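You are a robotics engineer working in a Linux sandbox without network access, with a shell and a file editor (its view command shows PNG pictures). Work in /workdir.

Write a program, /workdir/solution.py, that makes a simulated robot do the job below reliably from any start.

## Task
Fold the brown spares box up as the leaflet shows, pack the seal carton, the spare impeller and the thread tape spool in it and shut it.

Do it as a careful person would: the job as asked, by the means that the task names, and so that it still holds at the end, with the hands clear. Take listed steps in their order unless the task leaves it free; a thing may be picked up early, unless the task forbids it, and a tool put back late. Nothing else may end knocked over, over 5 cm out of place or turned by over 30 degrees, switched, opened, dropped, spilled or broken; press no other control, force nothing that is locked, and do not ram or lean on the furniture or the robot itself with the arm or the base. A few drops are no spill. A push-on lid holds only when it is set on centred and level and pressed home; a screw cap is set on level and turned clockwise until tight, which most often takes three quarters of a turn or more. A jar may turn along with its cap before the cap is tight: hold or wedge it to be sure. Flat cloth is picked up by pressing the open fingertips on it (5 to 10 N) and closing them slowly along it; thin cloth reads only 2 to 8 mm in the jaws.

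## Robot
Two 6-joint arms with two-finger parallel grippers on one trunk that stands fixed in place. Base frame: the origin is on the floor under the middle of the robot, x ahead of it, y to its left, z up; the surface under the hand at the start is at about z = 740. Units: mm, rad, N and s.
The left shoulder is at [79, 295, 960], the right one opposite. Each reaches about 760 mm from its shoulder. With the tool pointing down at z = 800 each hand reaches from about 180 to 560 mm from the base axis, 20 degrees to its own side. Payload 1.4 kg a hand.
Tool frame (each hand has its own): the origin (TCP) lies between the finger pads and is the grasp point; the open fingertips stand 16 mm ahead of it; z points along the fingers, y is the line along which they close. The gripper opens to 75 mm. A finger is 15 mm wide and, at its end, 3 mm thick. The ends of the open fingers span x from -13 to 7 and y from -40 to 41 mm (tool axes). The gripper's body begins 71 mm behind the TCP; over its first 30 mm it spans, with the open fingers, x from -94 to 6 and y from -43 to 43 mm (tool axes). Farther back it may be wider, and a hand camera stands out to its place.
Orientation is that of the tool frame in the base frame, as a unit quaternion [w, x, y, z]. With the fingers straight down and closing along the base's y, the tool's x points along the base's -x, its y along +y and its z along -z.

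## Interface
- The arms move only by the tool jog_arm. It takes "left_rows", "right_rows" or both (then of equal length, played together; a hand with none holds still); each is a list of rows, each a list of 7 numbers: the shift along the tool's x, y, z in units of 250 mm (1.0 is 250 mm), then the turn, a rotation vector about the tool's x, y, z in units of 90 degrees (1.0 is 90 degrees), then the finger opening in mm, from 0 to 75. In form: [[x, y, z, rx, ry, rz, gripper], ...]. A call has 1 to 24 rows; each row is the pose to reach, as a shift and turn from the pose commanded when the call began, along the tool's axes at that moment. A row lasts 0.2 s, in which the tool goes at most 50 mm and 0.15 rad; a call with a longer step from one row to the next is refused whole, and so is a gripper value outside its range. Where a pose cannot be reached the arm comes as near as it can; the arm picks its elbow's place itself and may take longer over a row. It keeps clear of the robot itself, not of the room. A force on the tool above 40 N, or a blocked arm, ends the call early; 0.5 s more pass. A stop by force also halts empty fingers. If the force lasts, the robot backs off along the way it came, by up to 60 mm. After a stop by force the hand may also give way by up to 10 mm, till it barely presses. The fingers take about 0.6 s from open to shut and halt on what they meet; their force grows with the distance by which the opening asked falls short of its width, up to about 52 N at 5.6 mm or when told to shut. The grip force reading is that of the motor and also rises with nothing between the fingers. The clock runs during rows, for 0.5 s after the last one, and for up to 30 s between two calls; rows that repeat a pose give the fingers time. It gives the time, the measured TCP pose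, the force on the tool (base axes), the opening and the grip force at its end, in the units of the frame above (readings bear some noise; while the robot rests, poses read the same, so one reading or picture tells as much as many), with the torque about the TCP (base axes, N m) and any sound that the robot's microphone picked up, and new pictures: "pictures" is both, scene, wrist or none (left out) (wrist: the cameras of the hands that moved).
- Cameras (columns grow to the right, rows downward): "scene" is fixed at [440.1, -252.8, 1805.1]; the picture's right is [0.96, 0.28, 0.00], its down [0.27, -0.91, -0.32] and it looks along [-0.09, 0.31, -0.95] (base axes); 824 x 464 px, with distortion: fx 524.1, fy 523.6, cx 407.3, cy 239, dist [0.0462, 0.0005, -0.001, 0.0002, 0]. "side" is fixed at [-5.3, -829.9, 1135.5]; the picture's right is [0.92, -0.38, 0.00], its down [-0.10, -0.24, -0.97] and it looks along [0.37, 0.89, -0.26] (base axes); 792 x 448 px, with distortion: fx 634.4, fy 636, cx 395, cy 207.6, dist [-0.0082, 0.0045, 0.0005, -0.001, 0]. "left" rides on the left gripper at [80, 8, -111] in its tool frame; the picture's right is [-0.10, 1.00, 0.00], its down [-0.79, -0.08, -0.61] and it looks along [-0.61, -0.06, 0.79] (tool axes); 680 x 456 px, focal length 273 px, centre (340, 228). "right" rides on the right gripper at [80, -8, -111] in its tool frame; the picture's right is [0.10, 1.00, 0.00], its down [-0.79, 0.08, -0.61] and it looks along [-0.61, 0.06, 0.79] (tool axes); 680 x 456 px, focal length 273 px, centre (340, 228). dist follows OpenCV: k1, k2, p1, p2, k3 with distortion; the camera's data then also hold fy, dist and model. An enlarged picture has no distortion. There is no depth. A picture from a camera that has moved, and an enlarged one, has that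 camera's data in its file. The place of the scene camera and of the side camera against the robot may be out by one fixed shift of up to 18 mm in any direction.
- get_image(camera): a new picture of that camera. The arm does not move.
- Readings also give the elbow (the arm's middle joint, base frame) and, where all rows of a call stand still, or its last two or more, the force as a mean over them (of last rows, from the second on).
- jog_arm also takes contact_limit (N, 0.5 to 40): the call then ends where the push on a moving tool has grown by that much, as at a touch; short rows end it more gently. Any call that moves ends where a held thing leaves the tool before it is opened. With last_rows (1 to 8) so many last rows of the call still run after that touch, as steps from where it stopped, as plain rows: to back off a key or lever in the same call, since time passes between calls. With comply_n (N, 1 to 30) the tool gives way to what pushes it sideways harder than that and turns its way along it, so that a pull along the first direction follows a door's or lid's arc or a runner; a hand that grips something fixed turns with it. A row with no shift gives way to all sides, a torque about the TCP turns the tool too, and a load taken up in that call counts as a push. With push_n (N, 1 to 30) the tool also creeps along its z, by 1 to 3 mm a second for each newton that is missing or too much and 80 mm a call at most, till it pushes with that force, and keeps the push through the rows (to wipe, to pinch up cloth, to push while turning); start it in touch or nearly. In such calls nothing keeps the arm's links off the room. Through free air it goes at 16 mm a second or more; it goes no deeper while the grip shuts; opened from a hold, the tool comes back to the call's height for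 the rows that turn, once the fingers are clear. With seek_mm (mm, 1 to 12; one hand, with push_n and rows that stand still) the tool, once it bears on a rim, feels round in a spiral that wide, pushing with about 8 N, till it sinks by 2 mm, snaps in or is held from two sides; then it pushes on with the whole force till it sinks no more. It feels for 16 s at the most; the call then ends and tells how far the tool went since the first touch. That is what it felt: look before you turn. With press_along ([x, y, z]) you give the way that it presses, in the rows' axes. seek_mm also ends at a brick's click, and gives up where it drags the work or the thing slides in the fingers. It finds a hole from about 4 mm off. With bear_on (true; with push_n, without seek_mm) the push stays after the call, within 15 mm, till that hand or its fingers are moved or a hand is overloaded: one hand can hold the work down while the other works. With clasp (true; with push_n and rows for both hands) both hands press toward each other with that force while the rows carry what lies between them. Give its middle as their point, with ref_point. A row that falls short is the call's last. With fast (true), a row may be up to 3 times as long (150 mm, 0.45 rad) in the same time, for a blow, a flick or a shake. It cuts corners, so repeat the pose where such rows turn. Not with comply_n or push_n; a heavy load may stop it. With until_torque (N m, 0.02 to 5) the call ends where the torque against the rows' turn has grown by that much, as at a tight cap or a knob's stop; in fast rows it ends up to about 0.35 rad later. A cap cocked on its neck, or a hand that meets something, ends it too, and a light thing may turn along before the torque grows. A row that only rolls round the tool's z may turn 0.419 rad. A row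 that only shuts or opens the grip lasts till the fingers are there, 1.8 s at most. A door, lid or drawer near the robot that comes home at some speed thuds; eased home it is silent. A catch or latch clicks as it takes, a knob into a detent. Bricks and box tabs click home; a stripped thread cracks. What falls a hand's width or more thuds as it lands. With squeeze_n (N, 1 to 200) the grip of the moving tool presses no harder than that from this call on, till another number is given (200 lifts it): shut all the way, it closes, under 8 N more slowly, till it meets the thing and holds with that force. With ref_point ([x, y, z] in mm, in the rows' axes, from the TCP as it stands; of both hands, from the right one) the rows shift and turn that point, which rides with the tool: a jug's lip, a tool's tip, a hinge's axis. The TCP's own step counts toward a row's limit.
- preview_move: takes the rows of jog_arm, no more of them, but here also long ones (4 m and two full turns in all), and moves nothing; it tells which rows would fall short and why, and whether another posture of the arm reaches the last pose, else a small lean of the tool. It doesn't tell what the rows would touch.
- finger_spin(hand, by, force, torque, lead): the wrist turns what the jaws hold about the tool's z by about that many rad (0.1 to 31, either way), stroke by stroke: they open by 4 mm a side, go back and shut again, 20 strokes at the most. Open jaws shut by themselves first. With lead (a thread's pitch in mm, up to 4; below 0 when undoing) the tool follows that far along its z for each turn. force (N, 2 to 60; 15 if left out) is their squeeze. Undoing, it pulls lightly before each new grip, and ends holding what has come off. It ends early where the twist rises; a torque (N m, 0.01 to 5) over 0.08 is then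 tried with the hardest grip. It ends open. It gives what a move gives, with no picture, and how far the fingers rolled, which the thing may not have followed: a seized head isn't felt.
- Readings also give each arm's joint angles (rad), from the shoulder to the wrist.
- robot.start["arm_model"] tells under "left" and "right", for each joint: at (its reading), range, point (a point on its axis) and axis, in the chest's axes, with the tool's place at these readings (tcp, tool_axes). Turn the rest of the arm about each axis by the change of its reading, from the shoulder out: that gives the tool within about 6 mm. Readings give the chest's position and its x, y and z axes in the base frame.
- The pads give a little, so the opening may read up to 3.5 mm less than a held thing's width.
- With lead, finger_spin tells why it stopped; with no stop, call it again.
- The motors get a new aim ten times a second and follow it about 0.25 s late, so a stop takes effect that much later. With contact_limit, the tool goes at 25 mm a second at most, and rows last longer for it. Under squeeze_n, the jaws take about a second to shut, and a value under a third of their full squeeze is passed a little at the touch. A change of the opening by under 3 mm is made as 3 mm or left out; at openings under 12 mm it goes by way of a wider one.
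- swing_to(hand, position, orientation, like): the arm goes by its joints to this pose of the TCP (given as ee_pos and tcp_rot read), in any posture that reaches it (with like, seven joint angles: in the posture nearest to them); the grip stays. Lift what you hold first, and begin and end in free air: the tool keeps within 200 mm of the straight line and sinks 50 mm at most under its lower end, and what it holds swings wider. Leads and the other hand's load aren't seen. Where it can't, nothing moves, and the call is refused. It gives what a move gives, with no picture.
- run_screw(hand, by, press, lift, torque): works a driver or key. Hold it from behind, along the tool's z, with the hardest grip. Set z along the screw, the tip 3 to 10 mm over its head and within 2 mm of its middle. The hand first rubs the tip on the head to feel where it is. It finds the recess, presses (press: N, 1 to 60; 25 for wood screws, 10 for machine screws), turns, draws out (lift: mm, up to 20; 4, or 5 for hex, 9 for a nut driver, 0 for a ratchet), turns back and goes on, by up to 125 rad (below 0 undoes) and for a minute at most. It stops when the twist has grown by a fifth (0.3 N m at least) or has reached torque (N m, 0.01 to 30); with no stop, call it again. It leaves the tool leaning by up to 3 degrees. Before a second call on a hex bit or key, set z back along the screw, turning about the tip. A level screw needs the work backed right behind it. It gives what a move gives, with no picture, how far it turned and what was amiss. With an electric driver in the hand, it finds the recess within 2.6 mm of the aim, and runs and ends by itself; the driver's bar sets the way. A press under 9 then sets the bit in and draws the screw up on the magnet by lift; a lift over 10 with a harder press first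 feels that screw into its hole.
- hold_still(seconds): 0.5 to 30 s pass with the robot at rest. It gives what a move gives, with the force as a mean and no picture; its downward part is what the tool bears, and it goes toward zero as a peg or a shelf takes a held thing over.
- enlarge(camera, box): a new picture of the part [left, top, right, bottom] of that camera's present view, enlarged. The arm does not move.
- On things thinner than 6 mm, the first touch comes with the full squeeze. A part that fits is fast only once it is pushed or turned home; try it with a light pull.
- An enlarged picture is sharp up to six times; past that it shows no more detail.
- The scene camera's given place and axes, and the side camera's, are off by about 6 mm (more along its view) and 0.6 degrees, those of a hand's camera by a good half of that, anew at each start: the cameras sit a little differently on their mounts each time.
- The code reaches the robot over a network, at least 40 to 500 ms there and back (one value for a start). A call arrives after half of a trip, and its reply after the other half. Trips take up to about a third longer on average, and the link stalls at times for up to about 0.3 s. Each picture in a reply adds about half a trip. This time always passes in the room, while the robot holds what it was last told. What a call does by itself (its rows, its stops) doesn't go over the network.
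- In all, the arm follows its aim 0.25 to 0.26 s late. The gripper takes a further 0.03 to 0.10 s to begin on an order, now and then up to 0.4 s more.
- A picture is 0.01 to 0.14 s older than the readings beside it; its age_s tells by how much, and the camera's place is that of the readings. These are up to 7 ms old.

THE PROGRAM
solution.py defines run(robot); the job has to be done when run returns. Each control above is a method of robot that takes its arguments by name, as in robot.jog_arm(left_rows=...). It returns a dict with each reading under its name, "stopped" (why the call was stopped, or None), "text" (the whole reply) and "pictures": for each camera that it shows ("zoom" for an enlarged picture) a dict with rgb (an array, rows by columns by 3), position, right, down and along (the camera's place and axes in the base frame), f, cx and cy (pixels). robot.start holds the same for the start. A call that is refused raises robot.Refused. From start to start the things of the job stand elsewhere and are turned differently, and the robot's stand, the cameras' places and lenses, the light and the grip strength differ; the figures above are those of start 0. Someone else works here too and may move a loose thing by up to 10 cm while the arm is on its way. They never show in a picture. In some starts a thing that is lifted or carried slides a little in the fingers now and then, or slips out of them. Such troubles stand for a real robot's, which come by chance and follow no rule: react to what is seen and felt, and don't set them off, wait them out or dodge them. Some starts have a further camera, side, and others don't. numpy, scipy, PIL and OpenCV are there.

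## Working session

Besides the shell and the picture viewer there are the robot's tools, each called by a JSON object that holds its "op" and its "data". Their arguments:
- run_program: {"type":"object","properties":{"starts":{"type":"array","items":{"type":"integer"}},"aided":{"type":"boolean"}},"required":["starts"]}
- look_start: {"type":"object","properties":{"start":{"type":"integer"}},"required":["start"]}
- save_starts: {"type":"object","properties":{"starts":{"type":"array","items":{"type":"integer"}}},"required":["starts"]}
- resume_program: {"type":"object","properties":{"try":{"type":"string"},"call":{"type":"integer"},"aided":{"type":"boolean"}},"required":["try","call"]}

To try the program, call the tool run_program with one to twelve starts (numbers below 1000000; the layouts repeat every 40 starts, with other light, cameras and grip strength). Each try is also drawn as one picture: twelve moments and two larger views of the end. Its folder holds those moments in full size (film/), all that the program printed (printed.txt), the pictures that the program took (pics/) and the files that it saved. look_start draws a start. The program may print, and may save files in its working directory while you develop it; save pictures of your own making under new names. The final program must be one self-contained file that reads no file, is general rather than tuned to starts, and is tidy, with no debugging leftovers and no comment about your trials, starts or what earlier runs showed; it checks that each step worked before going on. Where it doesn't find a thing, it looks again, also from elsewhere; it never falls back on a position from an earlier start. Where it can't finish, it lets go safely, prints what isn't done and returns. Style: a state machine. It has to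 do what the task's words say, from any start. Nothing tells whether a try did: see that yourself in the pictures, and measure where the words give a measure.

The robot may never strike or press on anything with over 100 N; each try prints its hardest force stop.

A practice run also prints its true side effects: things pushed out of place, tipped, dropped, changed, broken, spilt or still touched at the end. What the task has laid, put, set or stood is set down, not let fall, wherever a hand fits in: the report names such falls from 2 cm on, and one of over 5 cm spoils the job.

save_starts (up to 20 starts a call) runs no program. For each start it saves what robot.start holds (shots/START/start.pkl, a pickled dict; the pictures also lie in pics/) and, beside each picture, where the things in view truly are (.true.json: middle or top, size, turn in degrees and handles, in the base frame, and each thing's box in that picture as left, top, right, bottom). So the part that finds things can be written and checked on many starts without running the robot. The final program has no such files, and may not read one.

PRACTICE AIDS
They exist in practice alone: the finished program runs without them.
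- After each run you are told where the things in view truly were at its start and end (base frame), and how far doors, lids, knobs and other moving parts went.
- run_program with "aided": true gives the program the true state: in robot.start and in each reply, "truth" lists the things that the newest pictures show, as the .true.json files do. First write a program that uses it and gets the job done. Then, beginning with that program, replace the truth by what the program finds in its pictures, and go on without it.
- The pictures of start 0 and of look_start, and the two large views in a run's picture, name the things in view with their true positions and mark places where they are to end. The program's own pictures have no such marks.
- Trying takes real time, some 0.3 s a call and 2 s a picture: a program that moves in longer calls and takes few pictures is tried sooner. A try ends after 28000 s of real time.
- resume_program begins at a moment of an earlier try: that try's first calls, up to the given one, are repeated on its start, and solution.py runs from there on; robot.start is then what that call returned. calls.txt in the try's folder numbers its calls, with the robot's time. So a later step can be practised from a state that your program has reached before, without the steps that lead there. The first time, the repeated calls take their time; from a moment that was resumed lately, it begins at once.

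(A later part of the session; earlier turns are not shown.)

View /workdir/runs/100_start65/film.png

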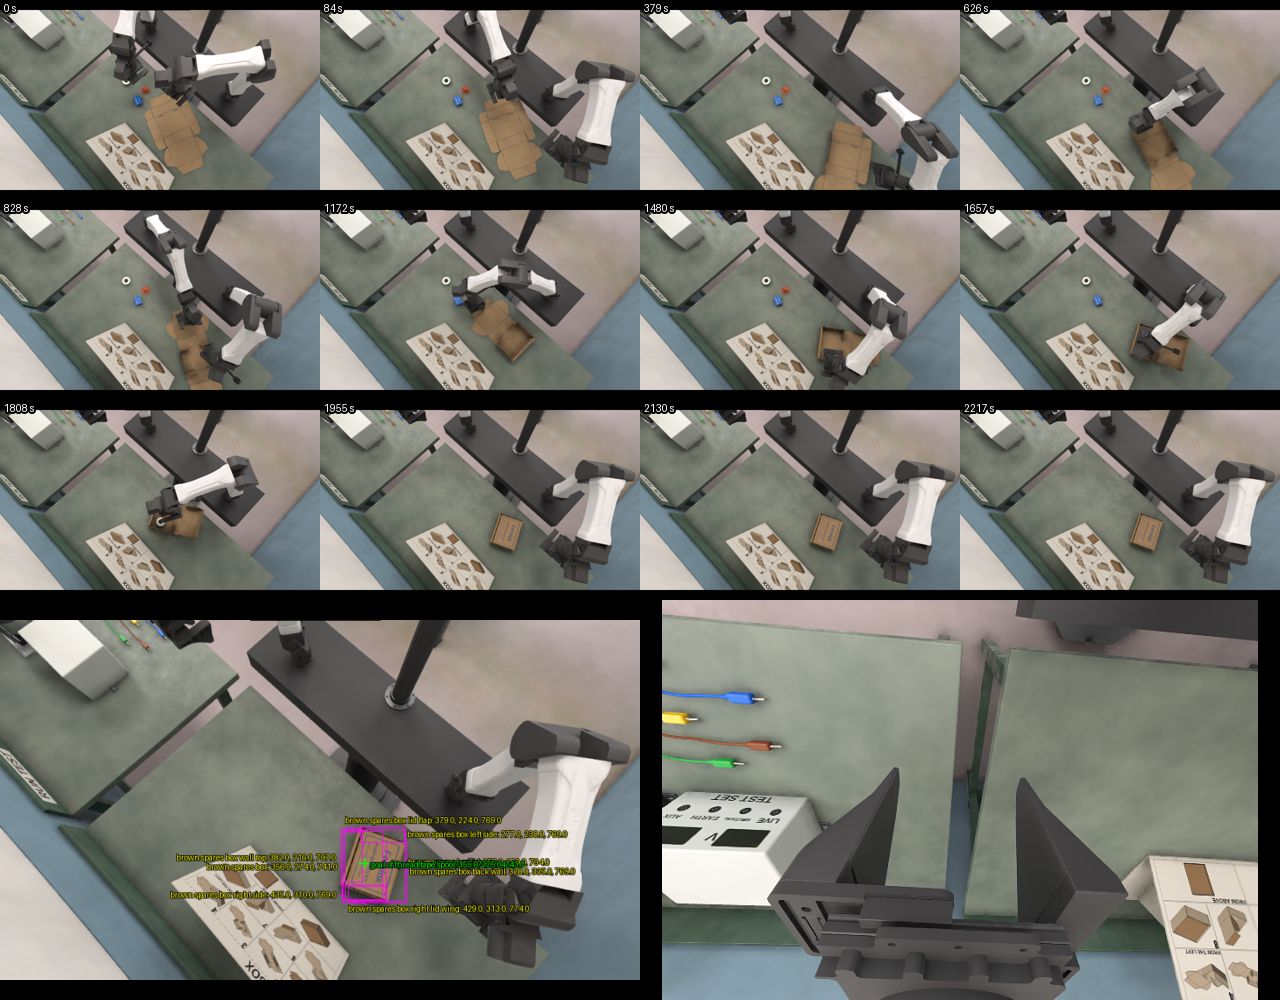

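```bash
cd /workdir && grep -n "spot_parts\|put_down" job.py core.py && sed -n 726,855p job.py && sed -n 1098,1223p job.py
```

```text
job.py:600:        if part not in self.scout.spot_parts(self.rig.glance(hand)):
job.py:601:            self.scout.put_down(part, None)
job.py:632:        self.scout.put_down(part, None)
job.py:657:        self.scout.put_down(part, place)
job.py:704:        self.scout.put_down(part, None)
job.py:705:        self.scout.spot_parts(rig.glance(hand))
job.py:786:            self.scout.spot_parts(self.rig.overview())
job.py:1183:        scout.put_down(part, (R @ way.final + t) * [1, 1, 0] + self.belief.x[Belief.BOX][2] * Z, way.final)
job.py:1184:        if part not in scout.spot_parts(rig.glance(hand)):
job.py:1185:            scout.put_down(part, None)
class Folder:
    """The steps that are done on the box."""

    def __init__(self, rig, scout):
        self.rig, self.belief, self.scout, self.planner = rig, rig.belief, scout, Planner(rig, scout)
        self.carrier = Carrier(rig, scout, self.planner)
        self.outcomes = ()
        self.tight = []     # sides that may be in a wing's way

    def note(self, *args, **options):
        pass

    def leg(self, pose, **options):
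        R, t = self.belief.box()
        return dict(tip=R @ pose[0] + t, R=R @ pose[1], **options)

    def local(self, point):
        R, t = self.belief.box()
        return (point - t) @ R

    def miss(self, hand, pose):
        """How far the fingertips are from a pose, in the box frame."""
        return self.local(self.rig.tip(hand)[0]) - pose[0]

    def insist(self, hand, pose, direction):
        """Pushes harder along a direction of the box frame while a crease holds the fingertips back; gives by how much."""
        force, extra = self.rig.arms[hand].force, 0
        for _ in range(4):
            short = -self.miss(hand, pose) @ direction
            if short < 1.5 or extra > 3.5:
                break
            extra = min(extra + .3 + .2 * short, 4)
            self.rig.move(hand, dict(force=force + extra * self.belief.box()[0] @ direction, rows=2), dict())
        return extra

    def approach(self, hand, pose, grip):
        """Goes to a pose by the box and looks at it from there."""
        self.rig.travel(hand, **self.leg(pose), grip=grip)
        before = self.belief.x[Belief.BOX].copy()
        self.check(hand)
        if np.linalg.norm(self.planner.change(before, self.belief.x[Belief.BOX]) * Planner.LEVER) > 22:
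            raise Trouble('the box has been moved')

    def check(self, hand, guesses=({},)):
        found = self.belief.explain([self.rig.glance(hand)], guesses)
        if not found:
            raise Trouble('the box does not look as expected')
        return found

    def has_card(self, hand):
        return 1 < self.rig.arms[hand].gap < 5

    def prepare(self, ways, holding=()):
        """Chooses how to do a step, having first slid the box to where it can be done."""
        planner, self.outcomes, self.planner.chosen = self.planner, (), []
        wanted, ways, holding = len(holding), planner.clear_of_box(ways), planner.clear_of_box(holding)
        if not ways or wanted and not holding:
            raise Trouble('the box leaves the hand no room')
        planner.pair(ways, holding)
        for count in range(10):
            self.scout.spot_parts(self.rig.overview())
            planner.map_room()
            choice = planner.at(self.belief.x[Belief.BOX], ways, holding, .07 if count else .12)
            if choice:
                self.note('plan', choice[0], choice[1].label, choice[2] and choice[2].label)
                self.rig.park(other(choice[0]))
                self.outcomes = choice[1].outcomes
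                planner.chosen = [(hand, way) for hand, way in zip((choice[0], other(choice[0])), choice[1:]) if way]
                return choice
            route = planner.station(ways, holding, .22) or planner.station(ways, holding, .14)
            if not route and self.carrier.clear_away():
                continue
            route = route or planner.station(ways, holding, .09)
            if route:
                self.slide(*planner.carrier(route))
            elif planner.failed:
                planner.failed = []
            else:
                break
        raise Trouble('there is no place at which the hands reach the box')

    def slide(self, goal, hand, way):
        """Slides the box over the bench: by a standing side, or under two fingertips while it is flat."""
        rig, by_side = self.rig, isinstance(way, Grasp)
        self.note('slide', hand, way.label, goal[:2], deg(goal[2]))
        self.rig.park(other(hand))
        if by_side:
            self.approach(hand, way.pose(40), way.GAP)
            way.angles[way.name] = 87 if way.angles['F'] > 80 else min(self.belief.angles()[way.name] + way.rise, 87)
            rig.move(hand, self.leg(way.pose(), step=10), dict(grip=0, rows=5))
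            if not self.has_card(hand):
                raise Trouble('the side is not between the fingers')
        else:
            self.hold(hand, way, 5)
        rows, path = [], self.planner.path(goal)
        force = 0 * Z if by_side else 2 * unit([*(path[-1] - path[0])[:2], 0]) - 5 * Z
        for place in path[1:]:
            self.belief.x[Belief.BOX] = place
            rows += rig.line(hand, **self.leg(way.pose()), force=force)
        rig.play(hand, rows)
        if by_side:
            rig.move(hand, dict(rows=2), dict(grip=way.GAP - 6, rows=4), self.leg(way.pose(45)), dict(grip=75, rows=2))
            self.belief.box_nudged(way.rise / 2, way.rise / 8)
        else:
            rig.move(hand, dict(rows=2), dict(force=-2 * Z, rows=4))
            self.let_go(hand, way)
        self.measure(hand)

    def ease_out(self, name):
        hand, way, _ = self.prepare(handles([name], self.belief.angles()))
        self.slide(self.belief.x[Belief.BOX].copy(), hand, way)

    def hold(self, hand, way, press=12):
        self.approach(hand, way.pose(30), way.GAP)
        self.rig.move(hand, self.leg(way.pose(6)), self.leg(way.pose(-2), step=3))
        self.rig.move(hand, self.leg(way.pose(), force=-press * Z))
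        self.belief.box_nudged(4, 1)

    def let_go(self, hand, way):
        self.rig.move(hand, dict(force=0 * Z), self.leg(way.pose(30)))
        self.belief.box_nudged(3, 1)

    def measure(self, hand, spread=8, otherwise=(), **expected):
        """Looks how far the creases stand after a step that may also have nudged the box."""
        self.belief.expect(spread, **expected)
        self.belief.box_nudged()
        found = self.check(hand, [{}, *otherwise])
        self.note(' seen', {n: f'{self.belief.angles()[n]:.0f}+-{self.belief.spread(n):.1f}' for n in expected}, f'fit {found:.2f}', truth=True)

    def pinch(self, hand, way):
    def lift_lid(self):
        rig, angles = self.rig, self.belief.angles()
        hand, way, hold = self.prepare([Lift(name, angles, flip, lean) for name in ('LW', 'RW') for flip in (1, -1)
                                        for lean in (-35, -20, 0, 20, 35)], wall_grasps())
        self.rig.park(hand)
        self.grasp_wall(other(hand), hold)
        self.approach(hand, way.pose(40), way.GAP)
        way.angles, rest = self.belief.angles(), springs_back_to(way.TOP)
        rig.move(hand, self.leg(way.pose(), step=10), dict(grip=0, rows=5))
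        if not self.has_card(hand):
            raise Trouble('the wing is not between the fingers')
        rig.move(hand, *[self.leg(way.pose(B=a, lid=0)) for a in between(way.angles['B'], way.TOP, 4)])
        self.rig.dwell(10)
        self.note(' lifted', hand=hand, truth=True)
        rig.move(hand, *[self.leg(way.pose(B=a, lid=0)) for a in between(way.TOP, rest, 4)])
        rig.move(hand, dict(grip=24, rows=4), self.leg(way.pose(40, B=rest)), dict(grip=75, rows=2))
        self.release_wall(other(hand), hold)
        self.measure(hand, B=rest, lid=0)

    def push_lid(self, hand, way, path):
        """Gives how far the fingertips end from where they should, in the box frame."""
        Rb = self.belief.box()[0]
        for a, b in zip(path, path[1:]):
            steps = np.linspace(a, b, int(np.abs(np.subtract(b, a) / [5, 5, 5, 7]).max()) + 2)[1:]
            self.rig.move(hand, *[self.leg(way.at(*k), grip=k[3], force=Rb @ way.push(*k), point=way.rear * k[3] / 2 * Y) for k in steps])
            self.note(' lid', b, self.miss(hand, way.at(*b)), hand=hand, truth=True)
        return self.miss(hand, way.at(*path[-1]))

    def push_lid_upright(self):
        """One hand holds the front wall while the other pushes the back wall and the lid up against the ears."""
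        rig, angles = self.rig, self.belief.angles()
        hand, way, hold = self.prepare([Shut(angles, side, lean, u) for side in (1, -1) for u in (-25, 0, 25) for lean in (-12, 0, 12, 25)], wall_grasps())
        rig.park(hand)
        self.grasp_wall(other(hand), hold)
        self.approach(hand, way.at(*way.start, 70), 75)
        angles = self.belief.angles()
        start = np.array([angles['B'], angles['lid'], -35, 75])
        rig.move(hand, self.leg(way.at(*start - [3, 0, 0, 0]), step=10))
        if self.push_lid(hand, way, [start, *way.RAISE])[1] > 6:
            raise Trouble('something keeps the lid from coming upright')
        rig.dwell(5)
        return hand, way, hold

    def raise_back_wall(self):
        hand, way, hold = self.push_lid_upright()
        rest = (44, 0, -35, 75)
        self.push_lid(hand, way, [*way.RAISE[::-1], rest])
        self.rig.move(hand, self.leg(way.at(*rest, 70), force=0 * Z, step=10))
        self.release_wall(other(hand), hold)
        self.measure(hand, B=48, lid=0)

    def pack(self, part):
        rig, scout, carrier = self.rig, self.scout, self.carrier

        def takes(hand, lean):
            return carrier.takes(hand, part, part.place, [lean], carrier.trees(hand, part))

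        others = cKDTree(np.vstack([[0, 0, 1e3]] + [p.points(p.spot) - BENCH * Z for p in scout.parts if p.spot is not None]))
        hands = {lean: [hand for hand in HANDS if takes(hand, lean)] for lean in (0, 15, 24)}
        ways = [Put(part, direction, lean, hands[lean], others) for lean in hands if hands[lean]
                for direction in range(0, 360, 15 if part.is_round else 180)]
        ways = [way for way in ways if way.fits]
        if not ways:
            return carrier.make_handy(part)
        hand, way, _ = self.prepare(ways)
        place, take = part.place, next(iter(takes(hand, way.take.lean)), None)
        if take is None:
            return None
        carrier.pick(hand, part, take)
        try:
            self.approach(hand, way.pose(way.ABOVE), 0)
        except Trouble:
            carrier.set_down(hand, part, take, place)
            raise
        carrier.still_holds(hand, part)
        rig.move(hand, self.leg(way.pose(way.ABOVE - 6)), self.leg(way.pose(30), step=8))
        rig.settle(hand)
        rig.move(hand, self.leg(way.pose(5), step=6), self.leg(way.pose(4, way.final), step=3))
        rig.settle(hand, 2)
        rig.move(hand, self.leg(way.pose(-1, way.final), step=3))
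        self.note(' put', part.name, way.final, hand=hand, truth=True)
        carrier.release(hand, way.gap, way.ABOVE)
        self.belief.box_nudged(2, 1)
        rig.move(hand, dict(grip=75, rows=2))
        R, t = self.belief.box()
        scout.put_down(part, (R @ way.final + t) * [1, 1, 0] + self.belief.x[Belief.BOX][2] * Z, way.final)
        if part not in scout.spot_parts(rig.glance(hand)):
            scout.put_down(part, None)
        self.note(' packed', part.name, part.spot, truth=True)

    def shut(self):
        rig = self.rig
        hand, way, hold = self.push_lid_upright()
        path = way.CLOSE.copy()
        too_high = self.push_lid(hand, way, path[:4])[2]        # then the jaws lie nearer to the crease and have to shut further
        path[4:7, 3] = np.clip(path[3, 3] - 1.3 * too_high - 2 * self.planner.failures(hand, way), 22, path[3, 3])
        ahead = self.push_lid(hand, way, path[3:5])[1]
        self.release_wall(other(hand), hold)
        rig.park(other(hand))
        if self.push_lid(hand, way, path[4:6])[1] > ahead + 7:
            self.tight = ['L', 'R']
            self.push_lid(hand, way, path[5:1:-1])
            raise Trouble('a wing does not go in')
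        if self.push_lid(hand, way, path[5:7])[2] > 6:
            self.push_lid(hand, way, path[6:3:-1])
            raise Trouble('the flap does not go in')
        self.push_lid(hand, way, path[6:9])
        self.press_lid(hand, way)

    def press_lid(self, hand, way):
        """Holds the lid down for a while, so that its creases take a set."""
        rig, down = self.rig, way.CLOSE[-1]
        self.push_lid(hand, way, way.CLOSE[-2:])
        rig.move(hand, self.leg(way.at(*down), force=-8 * Z))
        rig.dwell(15)
        self.note(' pressed', hand=hand, truth=True)
        rig.move(hand, dict(force=0 * Z, rows=3), self.leg(way.at(*down, 12), step=2), self.leg(way.at(*down, 70), grip=75, step=6))
        self.measure(hand, 3, way.outcomes[-3:-1], **way.SHUT)

    def shut_fully(self):
        hand, way, _ = self.prepare([PressShut(self.belief.angles(), side, lean, 0) for side in (1, -1) for lean in (-12, 0, 12, 25)])
        self.approach(hand, way.at(*way.CLOSE[-2], 50), 75)
        self.press_lid(hand, way)


# ---------------------------------------------------------------- the state machine
```

```bash
cd /workdir && ls runs/100_start65/pics | grep png | tail -48 | tr '\n' ' '; sed -n 690,745p runs/100_start65/calls.txt | tr '\n' ';'; cat mont.py
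```

```text
699_left.png 700_scene.png 703_left.png 707_left.png 708_scene.png 714_right.png 720_right.png 725_right.png 739_right.png 740_scene.png 745_left.png 746_scene.png 748_left.png 752_left.png 753_scene.png 758_right.png 762_left.png 782_left.png 787_scene.png 789_left.png 793_right.png 798_scene.png 800_left.png 804_right.png 809_scene.png 811_left.png 815_right.png 820_scene.png 822_left.png 826_right.png 831_scene.png 833_left.png 837_right.png 842_scene.png 844_left.png 848_right.png 853_scene.png 855_left.png 859_right.png 864_scene.png 866_left.png 870_right.png 875_scene.png 877_left.png 881_right.png 886_scene.png 888_left.png 892_right.png 690 1786.6 s jog_arm;691 1788.3 s jog_arm;692 1790.6 s jog_arm;693 1791.7 s jog_arm;694 1791.9 s get_image;695 1792.2 s get_image;696 1798.0 s jog_arm;697 1799.9 s jog_arm;698 1805.6 s jog_arm;699 1807.1 s jog_arm;700 1807.3 s get_image;701 1807.8 s get_image;702 1815.0 s jog_arm;703 1815.2 s get_image;704 1818.8 s jog_arm;705 1821.9 s jog_arm;706 1826.0 s jog_arm;707 1826.2 s get_image;708 1826.7 s get_image;709 1832.8 s jog_arm;710 1834.3 s jog_arm;711 1840.0 s jog_arm;712 1844.1 s jog_arm;713 1844.3 s get_image;714 1848.5 s jog_arm;715 1849.6 s jog_arm;716 1853.0 s jog_arm;717 1853.2 s get_image;718 1855.8 s jog_arm;719 1858.7 s jog_arm;720 1860.0 s jog_arm;721 1865.7 s hold_still;722 1867.0 s jog_arm;723 1868.1 s jog_arm;724 1869.4 s jog_arm;725 1870.4 s jog_arm;726 1873.9 s jog_arm;727 1879.6 s jog_arm;728 1883.7 s jog_arm;729 1885.8 s jog_arm;730 1888.0 s jog_arm;731 1889.5 s jog_arm;732 1891.7 s jog_arm;733 1893.2 s jog_arm;734 1894.3 s jog_arm;735 1910.0 s hold_still;736 1914.5 s jog_arm;737 1914.7 s get_image;738 1917.6 s jog_arm;739 1919.9 s jog_arm;740 1925.5 s jog_arm;741 1925.7 s get_image;742 1929.3 s jog_arm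;743 1929.5 s get_image;744 1932.8 s jog_arm;745 1938.4 s jog_arm;import sys,glob,cv2,numpy as np
d=sorted(glob.glob('runs/*'))[-1] if sys.argv[1]=='-' else glob.glob('runs/'+sys.argv[1]+'*')[0]
cols=int(sys.argv[2]); W=1560//cols; ims=[]
for pat in sys.argv[3:]:
    for f in sorted(glob.glob(d+'/'+pat+'.png')):
        i=cv2.imread(f); i=cv2.resize(i,(W,int(W*.57)),interpolation=cv2.INTER_AREA)
        i=np.clip(i*(110/max(60,i.mean()))**.7,0,255).astype('u1')
        cv2.putText(i,f.split('/')[-1][:-4],(3,14),0,.5,(0,255,255)); ims.append(i)
while len(ims)%cols: ims.append(0*ims[0])
cv2.imwrite('m.png',np.vstack([np.hstack(ims[i:i+cols]) for i in range(0,len(ims),cols)]))
```

```bash
cd /workdir && python mont.py 100_start65 2 pics/746_scene pics/753_scene pics/752_left pics/787_scene
```

```text
(no output)
```

View /workdir/m.png

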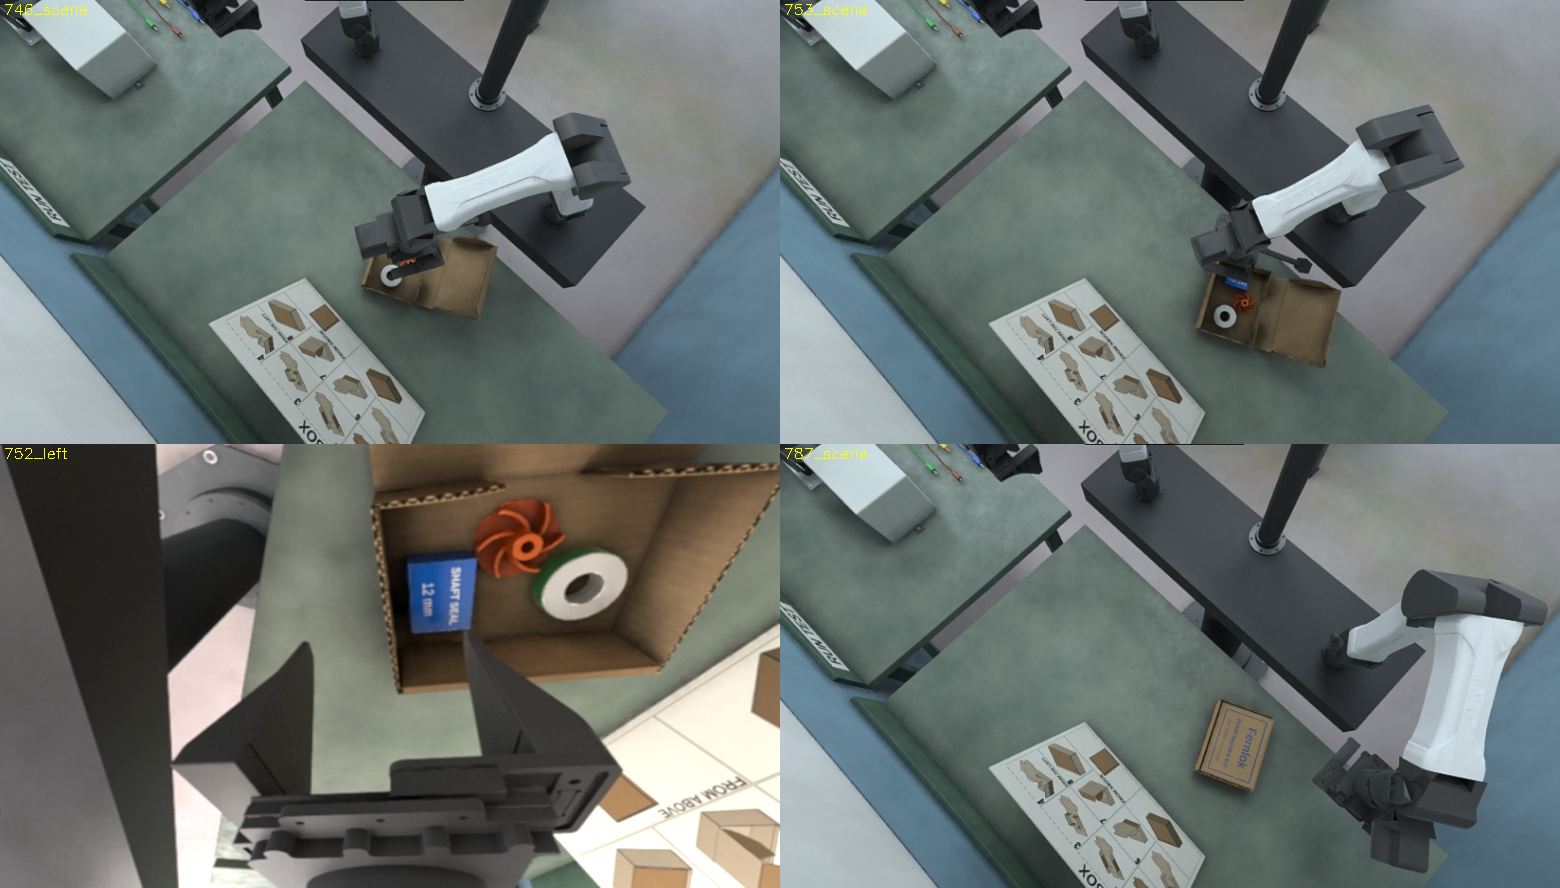

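```bash
cd /workdir && cat relook.py; cat stub.py; cat jd.py
```

```text
import sys,glob; from dev import *
ims=[]
for fn in sys.argv[1:]:
    B,v,f=load_look(fn); x=B.x.copy(); g=B.see_box(v); print(fn[-12:],round(f,2),round(g,2),hasattr(v,'fit') and (len(v.fit[2]),round(v.fit[2].mean(),2)),(B.x-x)[42:45]*[1,1,57.3],{k:round(a) for k,a in B.angles().items() if abs(a)>1}); ims.append(cv2.resize(draw(v),(680,456)))
ims=ims[:6]; ims+=[0*ims[0]]*(len(ims)%2); cv2.imwrite('m.png',np.vstack([np.hstack(ims[i:i+2]) for i in range(0,len(ims),2)]))
import sys; sys.path.insert(0,'/workdir')
from jd import *
def run(robot):
    J,d=start(robot); J.GOES=10
    go(J)
import sys; sys.path.insert(0,'/workdir')
from dev import *
import job,time
from job import *
def hook(J,d):
    def note(*a,hand=None,truth=False):
        if a==('SAVE',):
            if DUMP[0]: d.save(); print('SAVE',J.rig.robot.n)
            return
        t=' '.join(str(round(x,2) if isinstance(x,float) else x) for x in a)
        d.say(t,hand) if truth and d.aided else print(t)
    Folder.note=Carrier.note=staticmethod(note)
def start(robot,name=None,aided=True,dump=True):
    """name: pickle file of a saved Job"""
    DUMP[0]=dump and type(robot).__name__!='Fake'
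    if name is None: J=Job(Count(robot)); extra=None
    else:
        J,n,extra=pickle.load(open(name if '/' in name else glob.glob(f'/workdir/runs/{name[:3]}_start{name.split("_")[1]}/s{name.split("_")[2]}.pkl')[0],'rb')); J.rig.robot=Count(robot,n)
        if type(robot).__name__=='Fake':
            for h,a in J.rig.arms.items(): robot.cmd[h]=a.command; robot.q[h]=a.q; robot.g[h]=a.gap
    for k in('chosen','failed'): J.folder.planner.__dict__.setdefault(k,[])
    d=Dev(J.rig,aided and 'truth' in robot.start); hook(J,d)
    if extra: d.ang={**extra[0],**d.ang}; d.th={**extra[1],**d.th}; d.said=extra[2]
    def save():
        r=J.rig; rob=r.robot; r.robot=None; r.reply={k:v for k,v in r.reply.items() if k!='pictures'}; p=J.folder.planner; keep=p.field,p.things; p.field=p.things=p.grid=None
        pickle.dump((J,rob.n,(d.ang,d.th,d.said)),open(f's{rob.n}.pkl','wb')); r.robot=rob; p.field,p.things=keep
    for st in State:
        def wrap(fn,st=st):
            def g(self):
                b=self.belief.x[Belief.BOX]; print(f'== {st.name} call {self.rig.robot.n} t={self.rig.reply["time"]:.0f} box ({b[0]:.0f},{b[1]:.0f},{deg(b[2]):.0f})')
                if DUMP[0]: self.goes[st]-=1; save(); self.goes[st]+=1
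                if STOP[0] and STOP[0](self): raise Halt
                try: return fn(self)
                except (ArithmeticError,LookupError,ValueError,cv2.error):
                    import traceback; print('CRASH',traceback.format_exc()); raise
            g.orig=fn; return g
        k=st.name.lower()
        if hasattr(Job,k): fn=getattr(Job,k); setattr(Job,k,wrap(getattr(fn,'orig',fn)))
    d.save=save
    return J,d
STOP=[None]
class Halt(Exception): pass
def go(J):
    if type(J.rig.robot.robot).__name__=='Fake':
        try: J.run()
        except Halt: print('halted')
        return
    import contextlib,traceback
    with open('log.txt','w',buffering=1) as f,contextlib.redirect_stdout(f):
        try: J.run()
        except Halt: print('halted')
        except Exception: print('CRASH',traceback.format_exc())
    L=open('log.txt').read().split('\n')
    print('\n'.join(l[:110] for l in L if l.startswith(('While','Not done','The box is','CRASH')))[-700:])
```

```bash
cd /workdir && sed -n 323,372p job.py && sed -n 564,724p job.py
```

```text
class Take:
    """The jaws round a part; the direction of the hand's camera is in the part's frame."""

    def __init__(self, direction, lean):
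        self.direction, self.lean = direction, lean
        self.tip = 6 * abs(sin(lean)) * Z - 8 * sin(lean) * heading(direction)      # their low corners by the part's middle
        self.R = upright(heading(direction), lean)

    def pose(self, place, up=0):
        return turn(Z, place[2]) @ self.tip + [*place[:2], BENCH + up], turn(Z, place[2]) @ self.R


class Put(Way):
    """A part is lowered into the box, as near to its slot as the walls and the other parts let it and the fingers."""

    WALLS = np.array([(-85, -58), (85, 61.5)])
    FLOOR = np.array([(-81, -53), (81, 61.5)])      # what the wings and the flap leave free
    CLEAR = 72                                      # a part is edged this far from the middle, well out of the wings' way
    ABOVE, touches = 73, ('L', 'R', 'F', 'T', 'I', 'LF', 'RF', 'LB', 'RB')

    def __init__(self, part, direction, lean, hands, others):
        self.take, self.hands, self.gap = Take(direction, lean), hands, part.width + 8
        fingers = (hand_points(self.gap) - TIP * Z) @ self.take.R.T + self.take.tip + CARD * Z
        fingers = fingers[fingers[:, 2] < 61]
        low = np.maximum(self.WALLS[0] - fingers[:, :2].min(0), self.FLOOR[0] - part.body[:, :2].min(0)) + 3.5
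        high = np.minimum(self.WALLS[1] - fingers[:, :2].max(0), self.FLOOR[1] - part.body[:, :2].max(0)) - 3.5
        spots = np.insert(np.clip(np.mgrid[-8:9:2, -12:13:6].reshape(2, -1).T + part.slot, low, high), 2, 0, axis=1)
        moving = np.vstack([fingers[fingers[:, 2] < 34], part.body[part.body[:, 2] == 0] + 2 * CARD * Z])
        room = np.minimum(others.query(spots[:, None] + moving, distance_upper_bound=9)[0].min(1), 8)
        costs = np.abs(spots[:, :2] - part.slot) @ [1.2, .7] + 4 * (8 - room)
        best = np.argmin(costs)
        self.spot, self.cost = spots[best], costs[best] + .1 * abs(lean)
        self.fits = (low <= high).all() and room[best] > 2.5 and abs(self.spot[0] - part.slot[0]) < 9
        self.final = np.array([np.clip(self.spot[0], *np.array([-1, 1]) * (self.CLEAR - part.body[:, 0].max())), *self.spot[1:]])
        self.label = (part.name, direction, lean, self.spot[:2], round(room[best], 1))

    def pose(self, up=0, spot=None):
        return self.take.pose(self.spot if spot is None else spot, CARD + up - BENCH)

    def keys(self):
        return [(self.pose(self.ABOVE), self.gap), (self.pose(), self.gap)]


def place_frames(places):
    """Rotations and shifts of box frames from rows of x, y and yaw."""
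    c, s, zero = np.cos(places[:, 2]), np.sin(places[:, 2]), np.zeros(len(places))
    return np.stack([c, -s, zero, s, c, zero, zero, zero, zero + 1], -1).reshape(-1, 3, 3), np.c_[places[:, :2], zero + BENCH]


# ---------------------------------------------------------------- where to do a step
class Carrier:
    """Picks the parts up from the bench and sets them down on it."""

    ABOVE = 58

    def __init__(self, rig, scout, planner):
        self.rig, self.scout, self.planner = rig, scout, planner
        self.failed = []        # hands with the poses at which they did not get or set down a part

    def note(self, *args, **options):
        pass

    def trees(self, hand, part):
        """All that a hand has to keep clear of while it handles a part."""
        R, t = self.rig.belief.box()
        things = [points for name, points in self.rig.obstacles.items() if name != part.name]
        return cKDTree(np.vstack([panel_points(self.rig.belief.angles()) @ R.T + t, *things])), cKDTree(self.planner.resting[other(hand)])

    def worth(self, hand, poses, gap, trees):
        """How easily a hand gets to these poses; 0 if it does not."""
        q, slack = self.rig.arms[hand].chain.inverse(*map(np.array, zip(*poses)), self.rig.belief.offsets(hand))
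        room = slack.min() > .03 and min(self.rig.clearance(hand, k, gap, trees, False) for k in q)
        (tip, R), *_ = poses
        failures = sum(hand == h and np.linalg.norm(tip - t) < 25 and np.trace(R.T @ turned) > 2.8 for h, t, turned in self.failed)
        return (min(100 * slack.min(), 25) + 1.5 * min(room, 20)) * (room > 6) * max(1 - failures / 2, 0)

    def takes(self, hand, part, place, leans, trees, crosswise=False):
        """The ways in which a hand can take a part at a place, the best first."""
        takes = [Take(direction, lean) for lean in leans for direction in range(0, 360, 15 if part.is_round else 90 if crosswise else 180)]
        worth = [self.worth(hand, [take.pose(place), take.pose(place, self.ABOVE)], 75, trees) for take in takes]
        order = np.argsort([.3 * abs(take.lean) - w for take, w in zip(takes, worth)])
        return [takes[i] for i in order if worth[i]]

    def confirm(self, hand, part):
        """Looks from the hand whether the part still lies where it was."""
        before = part.place
        if part not in self.scout.spot_parts(self.rig.glance(hand)):
            self.scout.put_down(part, None)
            raise Trouble(f'the {part.name} is not where it was')
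        if np.linalg.norm((part.place - before) * [1, 1, 50]) > 25:
            raise Trouble(f'the {part.name} has been moved')

    def straddle(self, hand, part, take):
        """Sets the open fingertips on the bench, on both sides of a part's middle."""
        rig, (tip, R) = self.rig, take.pose(part.place)
        rig.move(hand, dict(tip=tip + 35 * Z, R=R), dict(tip=tip + 5 * Z, step=8))
        rig.settle(hand, 2)
        rig.touch_down(hand)
        for _ in range(2):
            here = rig.tip(hand)[0]
            place = self.scout.sight(part, rig.glance(hand), tip[2] - here[2])
            off = np.zeros(3) if place is None else (tip - here + place - part.place) * [1, 1, 0]
            self.note('  straddle', here - tip, place is not None, off @ R)
            if abs(off @ np.cross(R[:, 1], Z)) < 4 or np.linalg.norm(off) > 25:
                break
            rig.shift(hand, 10 * Z, off)
            rig.touch_down(hand)

    def pick(self, hand, part, take):
        rig, arm = self.rig, self.rig.arms[hand]
        rig.park(other(hand))
        self.failed.append((hand, *take.pose(part.place)))      # until it has worked
        rig.travel(hand, *take.pose(part.place, self.ABOVE), 75)
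        self.confirm(hand, part)
        self.straddle(hand, part, take)
        rig.move(hand, dict(grip=0, rows=7), squeeze_n=rig.PART_SQUEEZE)
        place, (tip, R) = part.place, take.pose(part.place)
        self.note(' picked', part.name, place[:2], take.direction, take.lean, hand=hand, truth=True)
        self.scout.put_down(part, None)
        if not -9 < arm.gap - np.ptp(part.corners @ heading(take.direction + 90)) < 4:
            raise Trouble(f'the {part.name} is not between the fingers')
        arm.load = (part.points(place) - tip) @ R + TIP * Z
        rig.move(hand, dict(tip=tip + 34 * Z, step=10))
        self.still_holds(hand, part)
        self.failed.pop()

    def still_holds(self, hand, part):
        if self.rig.arms[hand].gap < 25:
            raise Trouble(f'the {part.name} has slipped out of the fingers')

    def release(self, hand, gap, up):
        arm = self.rig.arms[hand]
        arm.grip, arm.load = arm.gap, None
        self.rig.move(hand, dict(grip=gap), dict(rows=3), squeeze_n=200)
        self.rig.move(hand, dict(tip=self.rig.tip(hand)[0] + up * Z, step=10))

    def set_down(self, hand, part, take, place):
        self.failed.append((hand, *take.pose(place)))
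        self.rig.travel(hand, *take.pose(place, 34), 0)
        self.still_holds(hand, part)
        self.rig.move(hand, dict(tip=take.pose(place, 6)[0], step=8))
        self.rig.touch_down(hand)
        self.release(hand, 75, self.ABOVE)
        self.scout.put_down(part, place)
        self.confirm(hand, part)
        self.failed.pop()

    def move_aside(self, part):
        """Lays a part far to the right, where it is out of the way and handy to pack; False if no hand can take it."""
        for each in self.scout.parts:
            self.scout.locate(each)
        (x0, y0), (x1, y1) = self.scout.bench
        spots = np.mgrid[y0 + 100:y1 - 100:25, max(x0 + 70, 290):x1 - 55:25].reshape(2, -1).T[:, ::-1]
        for hand in HANDS[::-1]:
            trees, foot = self.trees(hand, part), self.rig.arms[hand].chain.foot
            takes = self.takes(hand, part, part.place, (-25, -12, 0, 15, 25, 35, 44), trees, True)
            for spot in spots[trees[0].query(np.insert(spots, 2, BENCH, axis=1))[0] > 75] if takes else ():
                for take, swerve in product(takes[:4], (0, 45, -45, 90, -90)):
                    place = np.array([*spot, np.arctan2(*(foot[:2] - spot)[::-1]) + rad(swerve - take.direction)])
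                    if all(self.worth(hand, [t.pose(place), t.pose(place, self.ABOVE)], 75, trees) > 42
                           for t in (take, Take(take.direction * part.is_round, 15))):
                        self.note('aside', hand, part.name, place[:2])
                        self.pick(hand, part, take)
                        self.set_down(hand, part, take, place)
                        return True
        return False

    def pull(self, part):
        """Hooks the shut fingertips into a part that lies too far off and draws it nearer."""
        rig, hand = self.rig, self.scout.nearer_hand(part.points(part.place).mean(0))
        trees, home = self.trees(hand, part), unit([*rig.arms[hand].chain.foot[:2] - part.place[:2], 0])

        def tips(R):
            tip = np.array([*part.place[:2], BENCH + part.height - 4]) - (part.catch(-home) + 9) * home + 2 * R[:, 0] * [1, 1, 0]
            return tip + 40 * Z + 25 * home, tip, tip + 90 * home, tip + 100 * home + 50 * Z

        turns = [upright(home, lean) @ turn(Z, rad(roll)) for lean in (36, 42, 48, 54, 60) for roll in (-90, 90, -65, 65)]
        worth = [min(self.worth(hand, [(tip, R) for tip in tips(R)], 0, trees), 45) for R in turns]
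        if not max(worth):
            raise Trouble(f'the {part.name} is out of reach')
        R = turns[np.argmax(worth)]
        rig.park(other(hand))
        rig.travel(hand, tips(R)[0], R, 75)
        self.confirm(hand, part)
        _, hooked, nearer, off = tips(R)
        rig.move(hand, dict(tip=hooked + 16 * Z, grip=0, rows=5))
        rig.settle(hand, 2)
        rig.move(hand, dict(tip=hooked, step=3), dict(force=-2 * Z, rows=2), dict(tip=nearer, force=home - 2 * Z, step=4),
                 dict(force=0 * Z, rows=2), dict(tip=nearer + 20 * Z, step=4), dict(tip=off, step=10), dict(grip=75, rows=3))
        self.note(' pulled', part.name, np.argmax(worth), hand=hand, truth=True)
        self.scout.put_down(part, None)
        self.scout.spot_parts(rig.glance(hand))

    def make_handy(self, part):
        """Brings a part to where a hand can take it in a way that also fits into the box."""
        if self.move_aside(part):
            return
        if self.failed:
            self.failed = []
        else:
            self.pull(part)

    def clear_away(self):
        """Moves aside that part which lies most in the way; False if there is none left."""
        loose = [part for part in self.scout.parts if part.place is not None and part.spot is None and not part.moved_aside]
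        for part in sorted(loose, key=lambda part: np.linalg.norm(part.place[:2] - (400, 50))):
            part.moved_aside = True
            if self.move_aside(part):
                return True
        return False
```

View /workdir/runs/100_start84/film.png

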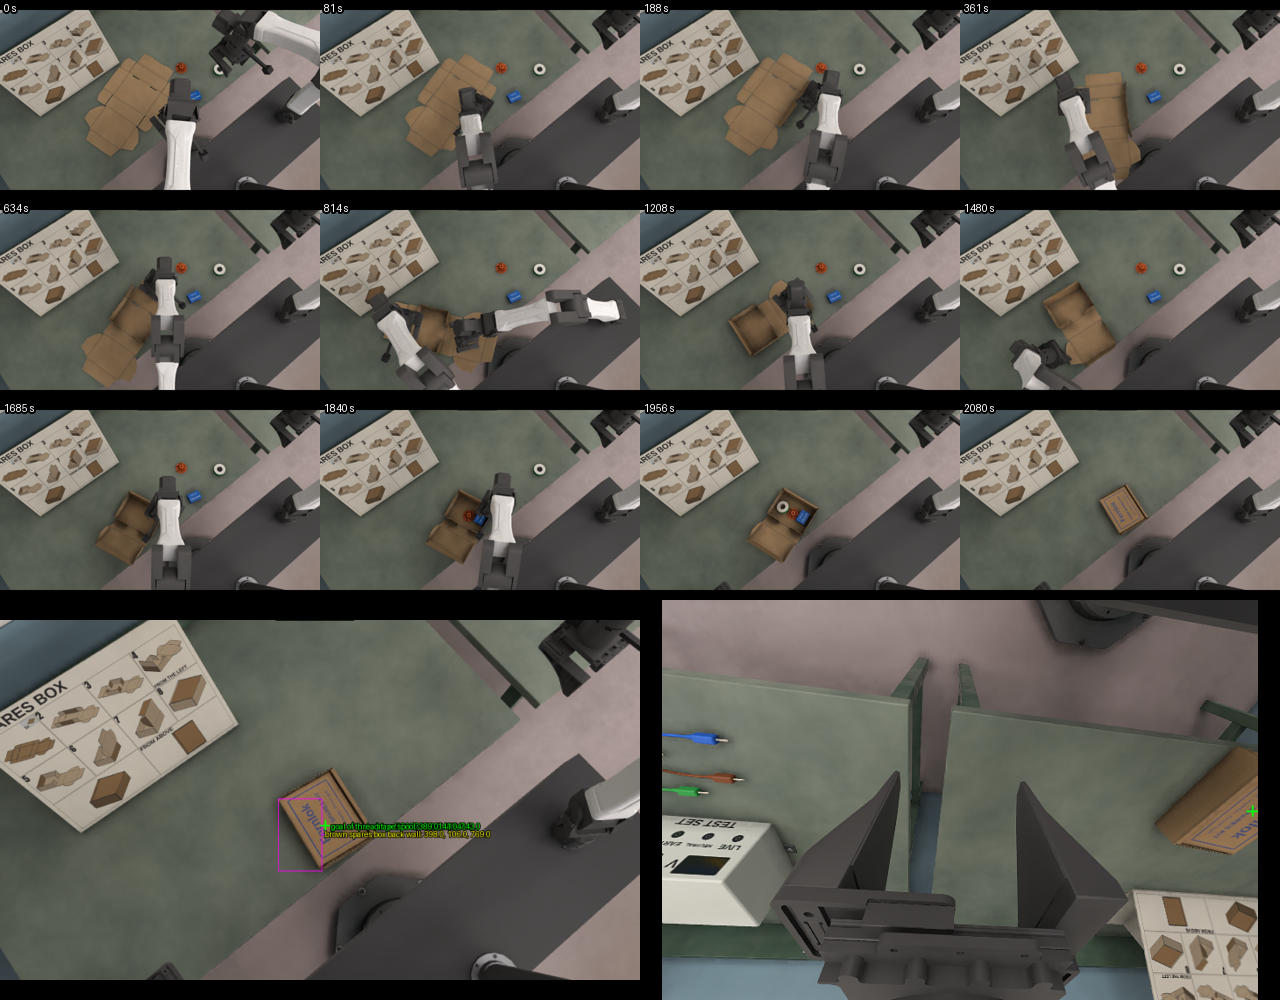

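```bash
cd /workdir && grep -v "jog_arm$\|get_image$\|hold_still$" runs/100_start84/calls.txt | head; cat runs/100_start84/printed.txt; ls runs/100_start84/pics | grep png | tail -60 | tr '\n' ' '; ls runs/100_start84/film
```

```text
1 1.0 s swing_to
4 9.1 s swing_to
60 180.9 s swing_to
139 417.7 s swing_to
149 441.5 s swing_to
396 1210.6 s swing_to
406 1237.7 s swing_to
663 1911.6 s swing_to
667 1922.6 s swing_to
While packing the parts: a move was stopped: stopped in row 2 (right hand): the force on the tool passed its limit at 40 N (the readings are from after the stop); the commanded pose is now the measured one.
The box is folded, packed and shut.
441_left.png 445_left.png 446_scene.png 452_right.png 466_right.png 469_right.png 487_right.png 489_right.png 504_right.png 505_scene.png 510_left.png 514_left.png 515_scene.png 518_left.png 532_left.png 534_left.png 547_left.png 548_scene.png 551_left.png 555_left.png 556_scene.png 560_right.png 565_left.png 572_left.png 573_scene.png 579_right.png 583_left.png 592_left.png 593_scene.png 598_left.png 602_left.png 603_scene.png 608_right.png 614_right.png 619_right.png 637_right.png 638_scene.png 643_left.png 649_left.png 653_left.png 667_left.png 668_scene.png 671_left.png 675_left.png 676_scene.png 681_right.png 685_right.png 690_right.png 712_scene.png 716_left.png 721_right.png 724_scene.png 725_scene.png 726_scene.png 729_left.png 733_left.png 734_scene.png 739_right.png 743_left.png 763_left.png 00_0s.png
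01_81s.png
02_188s.png
03_361s.png
04_634s.png
05_814s.png
06_1208s.png
07_1480s.png
08_1685s.png
09_1840s.png
10_1956s.png
11_2080s.png
```

```bash
cd /workdir && python mont.py 100_start84 3 pics/676_scene pics/681_right pics/685_right pics/690_right pics/712_scene pics/716_left pics/721_right pics/724_scene pics/726_scene; sed -n 628,675p runs/100_start84/calls.txt | tr '\n' ';'; grep -n "    def \|^class \|^def " core.py | sed -n 1,200p | tr '\n' ';' | cut -c1-6000
```

```text
628 1839.0 s jog_arm;629 1839.4 s get_image;630 1840.2 s get_image;631 1846.7 s jog_arm;632 1849.8 s jog_arm;633 1855.7 s jog_arm;634 1860.7 s jog_arm;635 1861.1 s get_image;636 1863.5 s jog_arm;637 1865.1 s jog_arm;638 1866.6 s jog_arm;639 1867.0 s get_image;640 1870.7 s jog_arm;641 1872.4 s jog_arm;642 1878.4 s jog_arm;643 1881.9 s jog_arm;644 1882.4 s get_image;645 1884.9 s jog_arm;646 1886.2 s jog_arm;647 1887.6 s jog_arm;648 1888.9 s jog_arm;649 1890.3 s jog_arm;650 1891.6 s jog_arm;651 1893.0 s jog_arm;652 1895.1 s jog_arm;653 1896.5 s jog_arm;654 1897.8 s jog_arm;655 1899.2 s jog_arm;656 1900.5 s jog_arm;657 1901.8 s jog_arm;658 1903.2 s jog_arm;659 1904.5 s jog_arm;660 1905.8 s jog_arm;661 1908.0 s jog_arm;662 1910.5 s jog_arm;663 1911.6 s swing_to;664 1917.5 s jog_arm;665 1920.6 s jog_arm;666 1921.1 s get_image;667 1922.6 s swing_to;668 1928.5 s jog_arm;669 1929.8 s jog_arm;670 1930.2 s get_image;671 1936.3 s jog_arm;672 1937.6 s jog_arm;673 1943.5 s jog_arm;674 1945.5 s jog_arm;675 1945.9 s get_image;18:class Trouble(Exception):;24:def unit(v):;28:def turn(axis, angle):;38:def exp_rot(v):;43:def log_rot(R):;48:def from_quat(q):;52:def upright(camera_side, lean=0.0):;58:def fill(outline, step):;68:def shell(low, high, step=10):;75:def outline_of(points, step=None):;86:def both_halves(half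):;90:def flipped(outline, su, sv=1):;119:def panel_poses(angles):;131:def rim_samples(outline, step=5):;146:def panel_map():;159:def panel_points(angles, names=NAMES):;163:def first_hit(poses, eye, rays):;197:def other(hand):;201:def hand_points(gap):;208:def trunk_distance(points):;215:class Chain:;218:    def __init__(self, start, hand):;232:    def links(self, q):;242:    def tip(self, q):;246:    def inverse(self, tip, R, offsets=0):;267:    def solve(self, tip, R, margin=0.0, offsets=0):;271:    def torques(self, q, force, at):;279:    def surface(self, q, gap, radii=LINKS[:3]):;288:class Arm:;291:    def __init__(self, start, hand):;300:    def read(self, reply):;308:    def rest(self):;313:    def bend(self, q, force, at):;321:class View:;326:    def __init__(self, picture, camera):;341:    def white_balance(self, rgb):;351:    def pixels(self, points, place, axes):;360:    def hide(self, points, place, axes, radius):;367:    def hide_hull(self, points, place, axes):;372:    def hide_shelf(self, place, axes):;380:    def on_plane(self, pixels, height, place, axes):;388:    def match(self, evidence, inside, outside, near, reach, steps, place, axes):;402:    def seek(self, pixels, normals, reach):;416:    def card_ends(self, pixels, steps):;421:    def finger_apex(self, near):;438:class Belief:;452:    def __init__(self):;455:    def forget(self):;458:    def doubt_calibration(self):;461:    def renew(self, index, value, spread):;469:    def expect(self, spread=8, **angles):;473:    def box_nudged(self, shift=6, angle=2):;476:    def offsets(self, hand, x=None):;480:    def box(self, x=None):;484:    def angles(self, x=None):;488:    def spread(self, name):;491:    def camera(self, view, x=None):;500:    def jacobian(self, measure, x, entries):;510:    def posterior(self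, J, weights, P):;513:    def update(self, measure, seen, noise, entries, gate=4):;523:    def see_fingers(self, view):;527:        def measure(x):;534:    def rim_pixels(self, view, x, panel, points):;540:    def silhouette(self, view, x):;562:    def see_box(self, view, start=None):;596:    def find_box(self, view, reach=(112, 112, rad(38)), steps=(14, 3)):;612:    def explain(self, views, guesses=({},), enough=.94):;629:class Rig:;636:    def __init__(self, robot):;642:    def take(self, reply):;648:    def joints(self, hand):;653:    def tip(self, hand):;656:    def solve(self, hand, tip, R, margin=.03):;659:    def aim(self, hand):;664:    def view(self, picture, camera):;683:    def glance(self, hand):;691:    def overview(self):;694:    def row(self, hand, q, grip, force, at):;706:    def line(self, hand, tip=None, R=None, grip=None, force=None, step=20, rows=1, point=(0, 0, 0)):;724:    def play(self, hand, rows, **options):;754:    def move(self, hand, *legs, **options):;758:    def make_exact(self, hand):;767:    def settle(self, hand, tolerance=1.0):;783:    def touch_down(self, hand):;792:    def shift(self, hand, *moves):;797:    def surroundings(self, hand):;803:    def clearance(self, hand, q, gap, trees, bench=True):;815:    def travel(self, hand, tip, R, grip):;826:        def steps(a, b, size):;829:        def free(a, b, margin):;837:        def raised(q, by):;856:    def park(self, hand):;861:    def dwell(self, seconds):;864:    def back_off(self, hand):;
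```

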